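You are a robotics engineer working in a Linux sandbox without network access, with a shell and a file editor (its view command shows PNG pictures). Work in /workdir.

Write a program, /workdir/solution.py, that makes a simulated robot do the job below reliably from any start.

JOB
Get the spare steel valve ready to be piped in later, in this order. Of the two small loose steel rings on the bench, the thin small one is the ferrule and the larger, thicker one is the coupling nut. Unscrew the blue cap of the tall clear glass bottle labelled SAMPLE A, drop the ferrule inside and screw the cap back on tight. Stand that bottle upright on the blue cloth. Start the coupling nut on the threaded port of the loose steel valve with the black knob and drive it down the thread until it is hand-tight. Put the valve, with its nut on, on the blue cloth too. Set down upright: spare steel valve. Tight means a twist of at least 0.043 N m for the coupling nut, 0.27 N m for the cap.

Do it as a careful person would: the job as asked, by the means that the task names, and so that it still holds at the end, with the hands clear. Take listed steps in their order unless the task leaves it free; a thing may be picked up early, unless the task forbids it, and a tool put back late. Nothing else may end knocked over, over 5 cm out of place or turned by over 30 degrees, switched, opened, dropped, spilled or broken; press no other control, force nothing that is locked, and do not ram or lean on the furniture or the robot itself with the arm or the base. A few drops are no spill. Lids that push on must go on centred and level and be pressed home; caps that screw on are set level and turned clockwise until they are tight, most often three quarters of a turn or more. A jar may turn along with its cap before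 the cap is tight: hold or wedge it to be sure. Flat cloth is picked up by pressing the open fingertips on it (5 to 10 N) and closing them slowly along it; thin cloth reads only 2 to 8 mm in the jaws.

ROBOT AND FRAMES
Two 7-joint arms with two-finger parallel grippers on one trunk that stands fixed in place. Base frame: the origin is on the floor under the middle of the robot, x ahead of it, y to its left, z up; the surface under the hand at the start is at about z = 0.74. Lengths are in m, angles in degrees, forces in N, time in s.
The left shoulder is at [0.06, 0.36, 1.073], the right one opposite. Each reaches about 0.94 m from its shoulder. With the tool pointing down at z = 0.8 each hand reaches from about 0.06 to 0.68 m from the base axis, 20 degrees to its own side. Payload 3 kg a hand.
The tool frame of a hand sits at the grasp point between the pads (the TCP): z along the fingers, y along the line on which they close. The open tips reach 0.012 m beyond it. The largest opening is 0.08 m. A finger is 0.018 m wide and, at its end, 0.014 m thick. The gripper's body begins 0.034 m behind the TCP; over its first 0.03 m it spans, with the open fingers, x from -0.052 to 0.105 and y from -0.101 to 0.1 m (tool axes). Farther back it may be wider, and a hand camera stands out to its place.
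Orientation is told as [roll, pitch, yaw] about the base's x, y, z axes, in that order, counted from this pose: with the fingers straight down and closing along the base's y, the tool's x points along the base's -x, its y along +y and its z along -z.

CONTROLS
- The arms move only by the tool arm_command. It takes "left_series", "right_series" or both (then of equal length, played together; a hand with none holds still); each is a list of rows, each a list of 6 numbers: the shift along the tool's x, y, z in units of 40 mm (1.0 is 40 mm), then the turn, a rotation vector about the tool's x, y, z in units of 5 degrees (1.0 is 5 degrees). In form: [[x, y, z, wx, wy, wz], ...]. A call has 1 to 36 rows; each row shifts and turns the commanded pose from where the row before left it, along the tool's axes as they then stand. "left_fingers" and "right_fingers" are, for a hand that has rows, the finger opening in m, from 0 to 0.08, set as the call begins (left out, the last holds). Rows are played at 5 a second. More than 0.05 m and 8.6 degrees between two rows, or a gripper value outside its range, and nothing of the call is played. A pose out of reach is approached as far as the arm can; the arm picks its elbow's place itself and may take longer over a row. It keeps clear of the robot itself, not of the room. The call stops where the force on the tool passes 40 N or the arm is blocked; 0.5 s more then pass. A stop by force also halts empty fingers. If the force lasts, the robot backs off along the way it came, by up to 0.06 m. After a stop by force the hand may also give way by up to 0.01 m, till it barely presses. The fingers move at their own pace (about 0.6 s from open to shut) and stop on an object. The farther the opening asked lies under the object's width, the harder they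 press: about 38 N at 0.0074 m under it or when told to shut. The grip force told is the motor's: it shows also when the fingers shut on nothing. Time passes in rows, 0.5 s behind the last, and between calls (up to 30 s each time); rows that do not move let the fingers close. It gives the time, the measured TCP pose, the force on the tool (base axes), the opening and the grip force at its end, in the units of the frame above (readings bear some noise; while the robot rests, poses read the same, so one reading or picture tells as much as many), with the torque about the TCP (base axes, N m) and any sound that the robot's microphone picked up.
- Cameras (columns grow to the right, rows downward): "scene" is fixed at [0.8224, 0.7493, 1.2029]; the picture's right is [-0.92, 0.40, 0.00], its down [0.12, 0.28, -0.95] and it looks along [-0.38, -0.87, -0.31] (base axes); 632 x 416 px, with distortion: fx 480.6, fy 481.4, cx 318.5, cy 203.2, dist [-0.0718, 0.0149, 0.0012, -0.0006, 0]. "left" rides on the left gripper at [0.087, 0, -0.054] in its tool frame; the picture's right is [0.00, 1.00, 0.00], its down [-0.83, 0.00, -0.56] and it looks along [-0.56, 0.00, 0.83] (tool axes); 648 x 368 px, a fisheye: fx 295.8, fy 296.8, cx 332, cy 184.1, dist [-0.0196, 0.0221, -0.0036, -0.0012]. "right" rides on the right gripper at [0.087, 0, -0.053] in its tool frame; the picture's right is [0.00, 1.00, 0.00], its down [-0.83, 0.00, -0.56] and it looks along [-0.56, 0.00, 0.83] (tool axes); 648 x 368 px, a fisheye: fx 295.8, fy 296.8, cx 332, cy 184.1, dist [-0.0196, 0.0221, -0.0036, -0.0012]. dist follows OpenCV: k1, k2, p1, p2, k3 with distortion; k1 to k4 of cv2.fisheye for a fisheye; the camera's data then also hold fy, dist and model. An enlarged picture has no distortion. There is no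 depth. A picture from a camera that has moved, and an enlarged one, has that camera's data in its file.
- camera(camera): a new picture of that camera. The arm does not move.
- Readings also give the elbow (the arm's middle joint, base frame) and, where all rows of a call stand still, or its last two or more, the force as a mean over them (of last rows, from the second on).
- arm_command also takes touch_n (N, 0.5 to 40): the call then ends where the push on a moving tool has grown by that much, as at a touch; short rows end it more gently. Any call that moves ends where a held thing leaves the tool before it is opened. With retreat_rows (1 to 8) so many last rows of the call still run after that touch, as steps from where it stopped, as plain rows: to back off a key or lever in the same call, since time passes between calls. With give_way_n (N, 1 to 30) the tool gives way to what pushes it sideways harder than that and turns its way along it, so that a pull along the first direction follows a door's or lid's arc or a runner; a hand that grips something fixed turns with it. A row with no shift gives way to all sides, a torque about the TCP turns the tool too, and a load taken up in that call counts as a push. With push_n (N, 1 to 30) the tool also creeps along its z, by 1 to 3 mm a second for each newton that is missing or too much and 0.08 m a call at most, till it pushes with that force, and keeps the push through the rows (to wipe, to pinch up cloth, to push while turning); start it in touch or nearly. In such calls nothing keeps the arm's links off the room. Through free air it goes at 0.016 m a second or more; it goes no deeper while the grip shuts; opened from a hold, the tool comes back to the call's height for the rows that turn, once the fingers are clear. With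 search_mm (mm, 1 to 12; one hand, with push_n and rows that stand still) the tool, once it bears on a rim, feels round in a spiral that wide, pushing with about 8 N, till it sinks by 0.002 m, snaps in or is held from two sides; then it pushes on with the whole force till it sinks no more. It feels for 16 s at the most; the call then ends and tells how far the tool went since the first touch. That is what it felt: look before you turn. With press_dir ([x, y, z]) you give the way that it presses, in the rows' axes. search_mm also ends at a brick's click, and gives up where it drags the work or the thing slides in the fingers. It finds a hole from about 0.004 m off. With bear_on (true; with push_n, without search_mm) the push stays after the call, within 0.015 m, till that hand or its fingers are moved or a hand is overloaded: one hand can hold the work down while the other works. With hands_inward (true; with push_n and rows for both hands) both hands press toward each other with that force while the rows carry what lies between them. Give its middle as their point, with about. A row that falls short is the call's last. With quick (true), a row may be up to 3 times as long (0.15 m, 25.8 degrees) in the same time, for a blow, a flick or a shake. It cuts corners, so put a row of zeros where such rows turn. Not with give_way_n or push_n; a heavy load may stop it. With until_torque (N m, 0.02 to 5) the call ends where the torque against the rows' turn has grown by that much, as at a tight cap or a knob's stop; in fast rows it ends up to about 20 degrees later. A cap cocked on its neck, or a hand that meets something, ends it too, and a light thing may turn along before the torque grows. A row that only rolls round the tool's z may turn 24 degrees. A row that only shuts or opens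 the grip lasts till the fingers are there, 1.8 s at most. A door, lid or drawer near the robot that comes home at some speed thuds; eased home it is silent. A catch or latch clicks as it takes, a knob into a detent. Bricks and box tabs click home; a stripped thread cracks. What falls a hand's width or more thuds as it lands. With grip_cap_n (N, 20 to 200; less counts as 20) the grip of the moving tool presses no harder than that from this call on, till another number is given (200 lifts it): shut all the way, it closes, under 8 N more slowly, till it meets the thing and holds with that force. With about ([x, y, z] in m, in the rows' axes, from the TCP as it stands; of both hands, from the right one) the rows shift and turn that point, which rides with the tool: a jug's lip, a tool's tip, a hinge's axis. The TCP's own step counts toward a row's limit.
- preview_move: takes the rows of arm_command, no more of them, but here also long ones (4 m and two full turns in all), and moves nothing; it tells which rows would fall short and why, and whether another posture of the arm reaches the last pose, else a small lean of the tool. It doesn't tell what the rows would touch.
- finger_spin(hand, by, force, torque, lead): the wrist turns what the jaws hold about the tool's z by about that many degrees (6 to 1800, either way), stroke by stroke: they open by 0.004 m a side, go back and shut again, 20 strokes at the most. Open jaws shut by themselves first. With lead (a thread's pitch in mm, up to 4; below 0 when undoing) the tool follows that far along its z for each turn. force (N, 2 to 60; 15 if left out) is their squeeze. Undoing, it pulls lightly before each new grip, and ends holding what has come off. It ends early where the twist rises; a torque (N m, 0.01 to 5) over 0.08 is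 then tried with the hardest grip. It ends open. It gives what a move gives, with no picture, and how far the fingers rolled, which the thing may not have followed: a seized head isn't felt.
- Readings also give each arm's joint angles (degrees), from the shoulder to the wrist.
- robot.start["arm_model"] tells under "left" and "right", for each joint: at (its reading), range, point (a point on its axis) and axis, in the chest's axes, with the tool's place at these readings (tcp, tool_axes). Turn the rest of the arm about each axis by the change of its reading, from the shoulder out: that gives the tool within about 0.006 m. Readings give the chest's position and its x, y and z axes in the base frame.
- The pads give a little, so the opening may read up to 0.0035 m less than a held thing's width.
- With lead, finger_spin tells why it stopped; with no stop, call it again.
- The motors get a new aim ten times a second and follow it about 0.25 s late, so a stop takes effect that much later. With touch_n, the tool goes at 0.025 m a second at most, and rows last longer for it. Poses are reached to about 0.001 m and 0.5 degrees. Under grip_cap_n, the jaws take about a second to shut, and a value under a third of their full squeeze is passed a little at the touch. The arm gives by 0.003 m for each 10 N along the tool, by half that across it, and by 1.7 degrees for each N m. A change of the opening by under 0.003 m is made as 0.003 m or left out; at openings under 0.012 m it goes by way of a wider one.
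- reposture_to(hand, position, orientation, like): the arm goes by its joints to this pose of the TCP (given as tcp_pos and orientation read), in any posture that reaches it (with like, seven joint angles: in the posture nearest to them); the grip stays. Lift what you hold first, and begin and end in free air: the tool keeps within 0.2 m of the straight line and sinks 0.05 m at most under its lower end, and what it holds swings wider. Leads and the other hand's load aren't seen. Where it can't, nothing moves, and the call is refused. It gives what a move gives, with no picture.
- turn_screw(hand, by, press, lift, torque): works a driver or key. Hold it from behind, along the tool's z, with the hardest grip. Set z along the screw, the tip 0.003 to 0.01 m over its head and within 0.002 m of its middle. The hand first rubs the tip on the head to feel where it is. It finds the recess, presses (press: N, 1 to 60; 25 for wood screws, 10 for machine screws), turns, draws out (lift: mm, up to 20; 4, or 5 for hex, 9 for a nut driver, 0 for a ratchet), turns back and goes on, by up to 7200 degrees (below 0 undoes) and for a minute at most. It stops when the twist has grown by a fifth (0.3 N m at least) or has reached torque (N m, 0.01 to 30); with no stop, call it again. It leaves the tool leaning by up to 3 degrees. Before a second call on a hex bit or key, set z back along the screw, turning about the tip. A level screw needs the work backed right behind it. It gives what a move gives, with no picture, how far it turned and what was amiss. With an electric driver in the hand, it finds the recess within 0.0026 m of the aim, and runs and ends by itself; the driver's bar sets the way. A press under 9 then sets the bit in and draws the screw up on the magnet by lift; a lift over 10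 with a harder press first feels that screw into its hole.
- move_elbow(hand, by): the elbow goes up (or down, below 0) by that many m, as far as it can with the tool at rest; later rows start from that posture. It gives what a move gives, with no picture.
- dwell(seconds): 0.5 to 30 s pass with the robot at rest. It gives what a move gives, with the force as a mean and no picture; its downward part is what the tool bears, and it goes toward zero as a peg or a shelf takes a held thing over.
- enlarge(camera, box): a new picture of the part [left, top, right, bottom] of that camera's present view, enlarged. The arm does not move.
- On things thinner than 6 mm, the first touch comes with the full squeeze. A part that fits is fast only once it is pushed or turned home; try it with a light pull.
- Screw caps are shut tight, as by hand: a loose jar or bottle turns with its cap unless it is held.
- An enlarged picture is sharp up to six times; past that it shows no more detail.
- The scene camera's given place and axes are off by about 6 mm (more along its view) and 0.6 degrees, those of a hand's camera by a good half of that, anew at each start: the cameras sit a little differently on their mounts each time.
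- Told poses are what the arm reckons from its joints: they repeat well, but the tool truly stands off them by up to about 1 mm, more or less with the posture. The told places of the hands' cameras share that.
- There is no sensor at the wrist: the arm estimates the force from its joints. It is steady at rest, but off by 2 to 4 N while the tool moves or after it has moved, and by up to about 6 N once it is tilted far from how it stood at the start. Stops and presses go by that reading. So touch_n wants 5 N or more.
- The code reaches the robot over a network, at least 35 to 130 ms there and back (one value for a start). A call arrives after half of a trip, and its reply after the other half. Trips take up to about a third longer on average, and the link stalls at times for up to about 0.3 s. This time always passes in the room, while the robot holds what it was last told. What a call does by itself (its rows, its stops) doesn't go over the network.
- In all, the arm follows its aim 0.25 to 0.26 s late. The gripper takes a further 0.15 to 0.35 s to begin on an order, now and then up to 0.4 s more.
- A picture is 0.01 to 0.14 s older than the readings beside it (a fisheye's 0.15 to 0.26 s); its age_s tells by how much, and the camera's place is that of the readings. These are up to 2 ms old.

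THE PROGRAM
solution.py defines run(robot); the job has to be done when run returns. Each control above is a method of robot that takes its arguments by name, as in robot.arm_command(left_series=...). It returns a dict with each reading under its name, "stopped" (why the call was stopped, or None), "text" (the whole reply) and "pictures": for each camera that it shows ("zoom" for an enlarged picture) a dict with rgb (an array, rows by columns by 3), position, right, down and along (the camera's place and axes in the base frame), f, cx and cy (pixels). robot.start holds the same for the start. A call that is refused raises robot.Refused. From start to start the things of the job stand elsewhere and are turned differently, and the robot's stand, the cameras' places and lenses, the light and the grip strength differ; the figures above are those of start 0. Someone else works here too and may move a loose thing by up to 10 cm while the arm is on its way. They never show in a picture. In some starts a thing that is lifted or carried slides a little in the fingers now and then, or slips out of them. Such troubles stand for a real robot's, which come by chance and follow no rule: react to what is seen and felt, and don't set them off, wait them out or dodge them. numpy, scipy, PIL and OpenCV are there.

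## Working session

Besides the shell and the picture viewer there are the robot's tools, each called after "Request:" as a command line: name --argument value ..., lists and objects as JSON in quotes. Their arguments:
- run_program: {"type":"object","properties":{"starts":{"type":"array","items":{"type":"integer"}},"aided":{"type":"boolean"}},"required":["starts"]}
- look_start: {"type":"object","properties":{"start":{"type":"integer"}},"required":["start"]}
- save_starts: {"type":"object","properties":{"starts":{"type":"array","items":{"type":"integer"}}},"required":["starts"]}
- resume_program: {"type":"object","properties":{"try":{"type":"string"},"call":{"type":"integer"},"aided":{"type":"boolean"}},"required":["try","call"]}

Start 0 reads:
time_s: 0.0
left_tcp_pos: [0.5018, 0.1117, 1.1349]
left_orientation: [0.0, 0.0, 0.0]
left_wrist_force: [0.0, 0.0, 0.0]
left_torque: [0.0, 0.0, 0.0]
left_grip_width: 0.0799
left_gripper_force: 0.1
left_joint angles: [23.7, -9.4, 5.3, 119.7, 1.0, 69.6, 28.6]
left_elbow: [0.0841, 0.341, 1.398]
right_tcp_pos: [0.4663, -0.3488, 1.147]
right_orientation: [0.0, 0.0, 0.0]
right_wrist_force: [0.0, 0.0, 0.0]
right_torque: [0.0, 0.0, 0.0]
right_grip_width: 0.0799
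right_gripper_force: 0.0
right_joint angles: [3.8, -27.5, -1.9, 135.1, -0.9, 72.3, 2.4]
right_elbow: [-0.013, -0.3679, 1.3909]
chest position: [0.0, 0.0001, 1.073]
chest axes: [[1.0, -0.0002, 0.0], [0.0002, 1.0, 0.0], [0.0, 0.0, 1.0]]
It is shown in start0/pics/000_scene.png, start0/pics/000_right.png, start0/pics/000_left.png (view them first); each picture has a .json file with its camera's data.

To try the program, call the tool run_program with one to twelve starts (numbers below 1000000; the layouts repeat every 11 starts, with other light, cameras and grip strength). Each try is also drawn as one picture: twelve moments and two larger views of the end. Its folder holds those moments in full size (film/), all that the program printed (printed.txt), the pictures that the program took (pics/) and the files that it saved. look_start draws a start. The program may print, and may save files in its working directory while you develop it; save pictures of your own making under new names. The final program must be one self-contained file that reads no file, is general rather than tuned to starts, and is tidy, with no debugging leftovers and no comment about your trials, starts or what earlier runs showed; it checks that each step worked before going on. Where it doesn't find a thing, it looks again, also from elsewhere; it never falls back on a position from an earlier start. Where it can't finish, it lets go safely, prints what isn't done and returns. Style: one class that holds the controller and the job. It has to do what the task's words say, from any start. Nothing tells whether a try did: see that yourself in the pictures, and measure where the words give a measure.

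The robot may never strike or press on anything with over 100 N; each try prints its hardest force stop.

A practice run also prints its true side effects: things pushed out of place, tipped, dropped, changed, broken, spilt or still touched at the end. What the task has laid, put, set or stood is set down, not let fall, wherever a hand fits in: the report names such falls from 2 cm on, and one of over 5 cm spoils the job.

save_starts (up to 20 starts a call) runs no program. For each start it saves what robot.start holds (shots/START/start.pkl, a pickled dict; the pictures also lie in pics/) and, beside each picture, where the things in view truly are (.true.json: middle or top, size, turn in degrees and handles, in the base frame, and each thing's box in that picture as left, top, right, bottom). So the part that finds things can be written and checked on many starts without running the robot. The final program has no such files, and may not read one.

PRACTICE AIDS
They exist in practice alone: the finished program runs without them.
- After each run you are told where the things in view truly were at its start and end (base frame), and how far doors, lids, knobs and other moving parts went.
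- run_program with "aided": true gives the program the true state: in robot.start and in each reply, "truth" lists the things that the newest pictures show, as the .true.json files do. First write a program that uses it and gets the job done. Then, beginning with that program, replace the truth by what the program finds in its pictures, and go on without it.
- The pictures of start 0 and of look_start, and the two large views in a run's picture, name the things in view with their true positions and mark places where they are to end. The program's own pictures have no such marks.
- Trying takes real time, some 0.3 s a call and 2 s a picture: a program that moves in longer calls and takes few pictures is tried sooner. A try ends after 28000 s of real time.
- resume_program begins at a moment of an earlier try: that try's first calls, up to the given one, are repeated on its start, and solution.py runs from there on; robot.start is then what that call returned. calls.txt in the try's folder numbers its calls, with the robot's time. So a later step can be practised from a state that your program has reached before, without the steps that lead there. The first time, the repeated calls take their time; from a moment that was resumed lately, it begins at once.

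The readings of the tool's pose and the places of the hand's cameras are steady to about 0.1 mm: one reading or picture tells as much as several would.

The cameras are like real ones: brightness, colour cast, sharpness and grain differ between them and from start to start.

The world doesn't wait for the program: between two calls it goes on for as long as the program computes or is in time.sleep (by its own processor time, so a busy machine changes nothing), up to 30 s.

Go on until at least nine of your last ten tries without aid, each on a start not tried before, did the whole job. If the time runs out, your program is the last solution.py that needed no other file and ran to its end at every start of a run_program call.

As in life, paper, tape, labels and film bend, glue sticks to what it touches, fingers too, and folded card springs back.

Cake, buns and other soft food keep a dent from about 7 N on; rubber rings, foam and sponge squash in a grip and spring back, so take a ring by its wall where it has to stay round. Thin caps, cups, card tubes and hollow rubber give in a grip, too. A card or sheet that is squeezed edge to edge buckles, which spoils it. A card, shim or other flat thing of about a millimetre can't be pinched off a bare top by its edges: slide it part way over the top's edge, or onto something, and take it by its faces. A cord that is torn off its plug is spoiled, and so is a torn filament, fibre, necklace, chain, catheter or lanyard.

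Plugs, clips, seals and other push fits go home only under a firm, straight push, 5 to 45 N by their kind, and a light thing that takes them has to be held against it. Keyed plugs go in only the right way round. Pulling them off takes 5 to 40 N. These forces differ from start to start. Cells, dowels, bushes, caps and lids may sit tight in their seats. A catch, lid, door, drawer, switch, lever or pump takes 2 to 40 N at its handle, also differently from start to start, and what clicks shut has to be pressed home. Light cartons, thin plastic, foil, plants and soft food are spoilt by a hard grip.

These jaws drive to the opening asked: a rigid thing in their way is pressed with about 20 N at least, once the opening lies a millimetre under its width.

```bash
cd /workdir; ls -laR . | head -50; cat start0/pics/*.json; nproc; free -g; python3 -V; python3 -c "import cv2, scipy, numpy; print(cv2.__version__, scipy.__version__, numpy.__version__)"
```

```text
.:
total 16
drwxr-xr-x  4 agent agent 4096 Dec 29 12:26 .
drwxr-xr-x 22 root  root  4096 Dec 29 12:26 ..
drwxr-xr-x  2 agent agent 4096 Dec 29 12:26 pics
drwxr-xr-x  3 agent agent 4096 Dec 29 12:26 start0

./pics:
total 8
drwxr-xr-x 2 agent agent 4096 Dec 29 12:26 .
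drwxr-xr-x 4 agent agent 4096 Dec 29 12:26 ..

./start0:
total 12
drwxr-xr-x 3 agent agent 4096 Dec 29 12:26 .
drwxr-xr-x 4 agent agent 4096 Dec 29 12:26 ..
drwxr-xr-x 2 agent agent 4096 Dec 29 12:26 pics

./start0/pics:
total 1188
drwxr-xr-x 2 agent agent   4096 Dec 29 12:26 .
drwxr-xr-x 3 agent agent   4096 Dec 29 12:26 ..
-rw-r--r-- 1 agent agent    274 Jan  1  1970 000_left.json
-rw-r--r-- 1 agent agent 392982 Jan  1  1970 000_left.png
-rw-r--r-- 1 agent agent    275 Jan  1  1970 000_right.json
-rw-r--r-- 1 agent agent 409874 Jan  1  1970 000_right.png
-rw-r--r-- 1 agent agent    276 Jan  1  1970 000_scene.json
-rw-r--r-- 1 agent agent 385929 Jan  1  1970 000_scene.png
{"position": [0.4158, 0.1116, 1.1873], "right": [-0.0016, 1.0, -0.0024], "down": [0.8264, 0.0027, 0.5631], "along": [0.5631, -0.001, -0.8264], "f": 295.8, "cx": 332.0, "cy": 184.1, "fy": 296.8, "dist": [-0.0196, 0.0221, -0.0036, -0.0012], "model": "fisheye", "age_s": 0.218}{"position": [0.3789, -0.3495, 1.1994], "right": [-0.0008, 1.0, -0.001], "down": [0.8259, 0.0012, 0.5638], "along": [0.5638, -0.0004, -0.8259], "f": 295.8, "cx": 332.0, "cy": 184.1, "fy": 296.8, "dist": [-0.0196, 0.0221, -0.0036, -0.0012], "model": "fisheye", "age_s": 0.181}{"position": [0.8224, 0.7493, 1.2029], "right": [-0.9156, 0.4021, 0.0], "down": [0.1234, 0.281, -0.9518], "along": [-0.3827, -0.8714, -0.3069], "f": 480.6, "cx": 318.5, "cy": 203.2, "fy": 481.4, "dist": [-0.0718, 0.0149, 0.0012, -0.0006, 0], "model": "radial", "age_s": 0.042}2
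               total        used        free      shared  buff/cache   available
Mem:               3           0           3           0           0           3
Swap:              0           0           0
Python 3.13.15
4.12.0 1.16.1 2.3.5
```

View /workdir/start0/pics/000_scene.png

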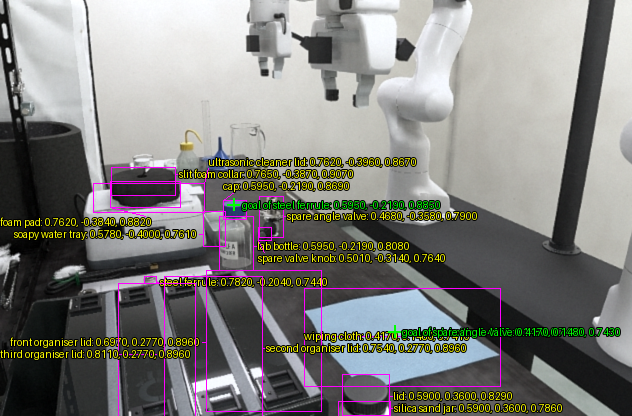

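View /workdir/start0/pics/000_right.png

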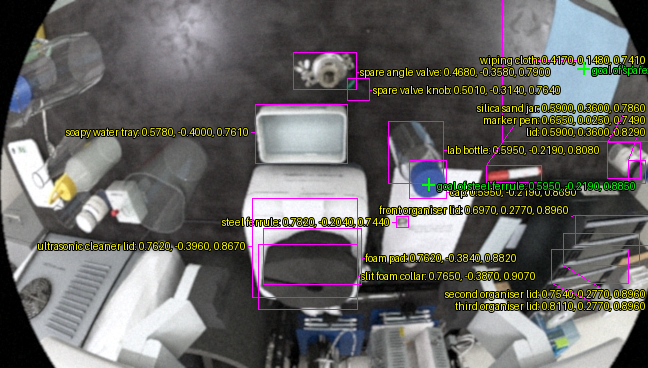

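View /workdir/start0/pics/000_left.png

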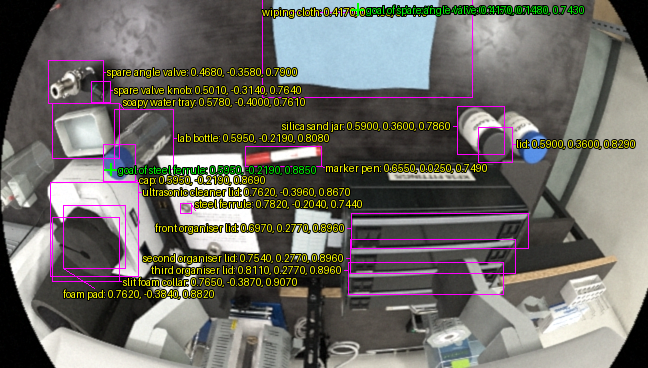

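Request:
save_starts --starts '[0,1,2,3,4,5,6,7,8,9,10,11,12,13,14,15,16,17,18,19]'

```text
shots/0: start.pkl, pics/000_scene.true.json, pics/000_right.true.json, pics/000_left.true.json
shots/1: start.pkl, pics/000_scene.true.json, pics/000_right.true.json, pics/000_left.true.json
shots/2: start.pkl, pics/000_scene.true.json, pics/000_right.true.json, pics/000_left.true.json
shots/3: start.pkl, pics/000_scene.true.json, pics/000_right.true.json, pics/000_left.true.json
shots/4: start.pkl, pics/000_scene.true.json, pics/000_right.true.json, pics/000_left.true.json
shots/5: start.pkl, pics/000_scene.true.json, pics/000_right.true.json, pics/000_left.true.json
shots/6: start.pkl, pics/000_scene.true.json, pics/000_right.true.json, pics/000_left.true.json
shots/7: start.pkl, pics/000_scene.true.json, pics/000_right.true.json, pics/000_left.true.json
shots/8: start.pkl, pics/000_scene.true.json, pics/000_right.true.json, pics/000_left.true.json
shots/9: start.pkl, pics/000_scene.true.json, pics/000_right.true.json, pics/000_left.true.json
shots/10: start.pkl, pics/000_scene.true.json, pics/000_right.true.json, pics/000_left.true.json
shots/11: start.pkl, pics/000_scene.true.json, pics/000_right.true.json, pics/000_left.true.json
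shots/12: start.pkl, pics/000_scene.true.json, pics/000_right.true.json, pics/000_left.true.json
shots/13: start.pkl, pics/000_scene.true.json, pics/000_right.true.json, pics/000_left.true.json
shots/14: start.pkl, pics/000_scene.true.json, pics/000_right.true.json, pics/000_left.true.json
shots/15: start.pkl, pics/000_scene.true.json, pics/000_right.true.json, pics/000_left.true.json
shots/16: start.pkl, pics/000_scene.true.json, pics/000_right.true.json, pics/000_left.true.json
shots/17: start.pkl, pics/000_scene.true.json, pics/000_right.true.json, pics/000_left.true.json
shots/18: start.pkl, pics/000_scene.true.json, pics/000_right.true.json, pics/000_left.true.json
shots/19: start.pkl, pics/000_scene.true.json, pics/000_right.true.json, pics/000_left.true.json
```

```bash
cd /workdir; cat shots/0/pics/000_right.true.json; echo; python3 -c "
import pickle
d=pickle.load(open('shots/0/start.pkl','rb'))
for k,v in d.items():
    if k=='pictures':
        for c,p in v.items(): print(c,{a:(b if a!='rgb' else b.shape) for a,b in p.items()})
    else: print(k,repr(v))
"
```

```text
{"time_s": 0.0, "things": [{"name": "lab bottle", "centre": [0.595, -0.219, 0.808], "size": [0.07, 0.07, 0.136], "yaw": 124.0, "tilt": 0, "foot_top_z": [0.74, 0.876], "box": [388, 121, 443, 183]}, {"name": "steel ferrule", "centre": [0.782, -0.204, 0.744], "size": [0.025, 0.024, 0.008], "yaw": -31.0, "tilt": 0, "foot_top_z": [0.74, 0.748], "box": [396, 216, 408, 227]}, {"name": "wiping cloth", "centre": [0.417, 0.148, 0.741], "corners": [[0.531, 0.028, 0.741], [0.536, 0.267, 0.741], [0.295, 0.274, 0.741], [0.29, 0.035, 0.741]], "top_z": 0.742, "own_corners": [[0.295, 0.274, 0.741], [0.29, 0.035, 0.741], [0.531, 0.028, 0.741], [0.536, 0.267, 0.741]], "lies_open": 1.0, "box": [502, -25, 651, 141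]}, {"name": "spare angle valve", "centre": [0.468, -0.358, 0.79], "size": [0.081, 0.072, 0.1], "yaw": -130.0, "tilt": 0, "foot_top_z": [0.74, 0.84], "box": [293, 52, 356, 89]}, {"name": "cap", "centre": [0.595, -0.219, 0.869], "size": [0.047, 0.047, 0.026], "yaw": 124.0, "tilt": 0, "foot_top_z": [0.856, 0.882], "box": [409, 160, 446, 198]}, {"name": "front organiser lid", "centre": [0.697, 0.277, 0.896], "handles": [[0.671, 0.277, 0.899]], "moves": "turns", "axis": [0.0, 1.0, 0.0], "pivot": [0.721, 0.42, 0.898], "now": -0.0, "shut_open": [0.0, 100.0], "box": [575, 215, 650, 245]}, {"name": "second organiser lid", "centre": [0.754, 0.277, 0.896], "handles": [[0.728, 0.277, 0.899]], "moves": "turns", "axis": [0.0, 1.0, 0.0], "pivot": [0.778, 0.42, 0.898], "now": -0.0, "shut_open": [0.0, 100.0], "box": [563, 233, 639, 265]}, {"name": "slit foam collar", "centre": [0.765, -0.387, 0.907], "corners": [[0.825, -0.43, 0.913], [0.822, -0.337, 0.918], [0.707, -0.334, 0.907], [0.715, -0.448, 0.911]], "top_z": 0.919, "box": [258, 244, 357, 309]}, {"name": "spare valve knob", "centre": [0.501, -0.314, 0.764], "handles": [[0.502, -0.313, 0.764]], "moves": "turns", "axis": [0.64, 0.77, 0.0], "pivot": [0.494, -0.323, 0.764], "now": -0.0, "shut_open": [0.0, 180.0], "box": [347, 78, 369, 100]}, {"name": "foam pad", "centre": [0.762, -0.384, 0.882], "corners": [[0.835, -0.408, 0.886], [0.799, -0.314, 0.877], [0.697, -0.335, 0.882], [0.733, -0.458, 0.875]], "top_z": 0.894, "box": [263, 228, 361, 284]}, {"name": "lid", "centre": [0.59, 0.36, 0.829], "size": [0.051, 0.051, 0.015], "yaw": -90.0, "tilt": 0, "foot_top_z": [0.821, 0.836], "box": [628, 160, 645, 183]}, {"name": "ultrasonic cleaner lid", "centre": [0.762, -0.396, 0.867], "handles": [[0.637, -0.393, 0.868]], "moves": "turns", "axis":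 [0.03, 1.0, 0.0], "pivot": [0.876, -0.399, 0.868], "now": -0.0, "shut_open": [0.0, 100.0], "box": [252, 198, 357, 297]}, {"name": "soapy water tray", "centre": [0.578, -0.4, 0.761], "size": [0.14, 0.088, 0.042], "yaw": -90.0, "tilt": 0, "foot_top_z": [0.74, 0.782], "box": [255, 104, 347, 163]}, {"name": "third organiser lid", "centre": [0.811, 0.277, 0.896], "handles": [[0.785, 0.277, 0.899]], "moves": "turns", "axis": [0.0, 1.0, 0.0], "pivot": [0.835, 0.42, 0.898], "now": -0.0, "shut_open": [0.0, 100.0], "box": [551, 249, 628, 283]}, {"name": "marker pen", "centre": [0.655, 0.025, 0.749], "size": [0.135, 0.02, 0.018], "yaw": -82.0, "tilt": 0, "foot_top_z": [0.74, 0.758], "box": [486, 165, 541, 182]}, {"name": "silica sand jar", "centre": [0.59, 0.36, 0.786], "size": [0.06, 0.06, 0.093], "yaw": -90.0, "tilt": 0, "foot_top_z": [0.74, 0.833], "box": [607, 142, 640, 178]}]}
stopped None
text 'time_s: 0.0\nleft_tcp_pos: [0.5018, 0.1117, 1.1349]\nleft_orientation: [0.0, 0.0, 0.0]\nleft_wrist_force: [0.0, 0.0, 0.0]\nleft_torque: [0.0, 0.0, 0.0]\nleft_grip_width: 0.0799\nleft_gripper_force: 0.1\nleft_joint angles: [23.7, -9.4, 5.3, 119.7, 1.0, 69.6, 28.6]\nleft_elbow: [0.0841, 0.341, 1.398]\nright_tcp_pos: [0.4663, -0.3488, 1.147]\nright_orientation: [0.0, 0.0, 0.0]\nright_wrist_force: [0.0, 0.0, 0.0]\nright_torque: [0.0, 0.0, 0.0]\nright_grip_width: 0.0799\nright_gripper_force: 0.0\nright_joint angles: [3.8, -27.5, -1.9, 135.1, -0.9, 72.3, 2.4]\nright_elbow: [-0.013, -0.3679, 1.3909]\nchest position: [0.0, 0.0001, 1.073]\nchest axes: [[1.0, -0.0002, 0.0], [0.0002, 1.0, 0.0], [0.0, 0.0, 1.0]]'
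time_s 0.0
left_tcp_pos [0.5018, 0.1117, 1.1349]
left_orientation [0.0, 0.0, 0.0]
left_wrist_force [0.0, 0.0, 0.0]
left_torque [0.0, 0.0, 0.0]
left_grip_width 0.0799
left_gripper_force 0.1
left_joint angles [23.7, -9.4, 5.3, 119.7, 1.0, 69.6, 28.6]
left_elbow [0.0841, 0.341, 1.398]
right_tcp_pos [0.4663, -0.3488, 1.147]
right_orientation [0.0, 0.0, 0.0]
right_wrist_force [0.0, 0.0, 0.0]
right_torque [0.0, 0.0, 0.0]
right_grip_width 0.0799
right_gripper_force 0.0
right_joint angles [3.8, -27.5, -1.9, 135.1, -0.9, 72.3, 2.4]
right_elbow [-0.013, -0.3679, 1.3909]
chest position [0.0, 0.0001, 1.073]
chest axes [[1.0, -0.0002, 0.0], [0.0002, 1.0, 0.0], [0.0, 0.0, 1.0]]
scene {'position': array([0.8224, 0.7493, 1.2029]), 'right': array([-0.9156,  0.4021,  0.    ]), 'down': array([ 0.1234,  0.281 , -0.9518]), 'along': array([-0.3827, -0.8714, -0.3069]), 'f': 480.6, 'cx': 318.5, 'cy': 203.2, 'fy': 481.4, 'dist': array([-0.0718,  0.0149,  0.0012, -0.0006,  0.    ]), 'model': 'radial', 'age_s': 0.042, 'rgb': (416, 632, 3)}
right {'position': array([ 0.3789, -0.3495,  1.1994]), 'right': array([-8.e-04,  1.e+00, -1.e-03]), 'down': array([0.8259, 0.0012, 0.5638]), 'along': array([ 5.638e-01, -4.000e-04, -8.259e-01]), 'f': 295.8, 'cx': 332.0, 'cy': 184.1, 'fy': 296.8, 'dist': array([-0.0196,  0.0221, -0.0036, -0.0012]), 'model': 'fisheye', 'age_s': 0.181, 'rgb': (368, 648, 3)}
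left {'position': array([0.4158, 0.1116, 1.1873]), 'right': array([-0.0016,  1.    , -0.0024]), 'down': array([0.8264, 0.0027, 0.5631]), 'along': array([ 0.5631, -0.001 , -0.8264]), 'f': 295.8, 'cx': 332.0, 'cy': 184.1, 'fy': 296.8, 'dist': array([-0.0196,  0.0221, -0.0036, -0.0012]), 'model': 'fisheye', 'age_s': 0.218, 'rgb': (368, 648, 3)}
arm_model {'left': {'at': [23.7, -9.38, 5.29, 119.73, 0.95, 69.61, 28.62], 'range': [[-164.0, 164.0], [-99.0, 99.0], [-164.0, 164.0], [6.0, 174.0], [-164.0, 164.0], [-33.0, 179.0], [-209.0, 119.0]], 'point': [[0.06, 0.36, 0.0], [0.06, 0.36, 0.0], [0.0128, 0.3807, 0.3118], [0.084, 0.3412, 0.3252], [0.4246, 0.1539, 0.2688], [0.4246, 0.1539, 0.2688], [0.5019, 0.1118, 0.1618]], 'axis': [[0.0, 0.0, -1.0], [0.4019, 0.9157, 0.0], [0.1493, -0.0655, -0.9866], [0.4836, 0.8752, 0.015], [-0.823, 0.4488, 0.3483], [0.4785, 0.8781, -0.0006], [0.0002, 0.0006, 1.0]], 'slides': [False, False, False, False, False, False, False], 'tcp': [0.5018, 0.1117, 0.0618], 'tool_axes': [[-1.0, -0.0005, 0.0002], [-0.0005, 1.0, -0.0006], [-0.0002, -0.0006, -1.0]]}, 'right': {'at': [3.83, -27.52, -1.92, 135.13, -0.89, 72.33, 2.4], 'range': [[-164.0, 164.0], [-99.0, 99.0], [-164.0, 164.0], [6.0, 174.0], [-164.0, 164.0], [-33.0, 179.0], [-209.0, 119.0]], 'point': [[0.06, -0.36, 0.0], [0.06, -0.36, 0.0], [-0.0857, -0.3698, 0.2802], [-0.0125, -0.3676, 0.3183], [0.3781, -0.3525, 0.2807], [0.3781, -0.3525, 0.2807], [0.4661, -0.3488, 0.1738]], 'axis': [[0.0, 0.0, 1.0], [-0.0668, 0.9978, 0.0], [-0.461, -0.0309, 0.8869], [-0.0371, 0.9992, 0.0155], [0.9522, 0.0401, -0.3028], [-0.0418, 0.9991, 0.0006], [0.0007, 0.0007, -1.0]], 'slides': [False, False, False, False, False, False, False], 'tcp': [0.4662, -0.3487, 0.0738], 'tool_axes': [[-1.0, 0.0, -0.0007], [0.0, 1.0, 0.0007], [0.0007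, 0.0007, -1.0]]}}
```

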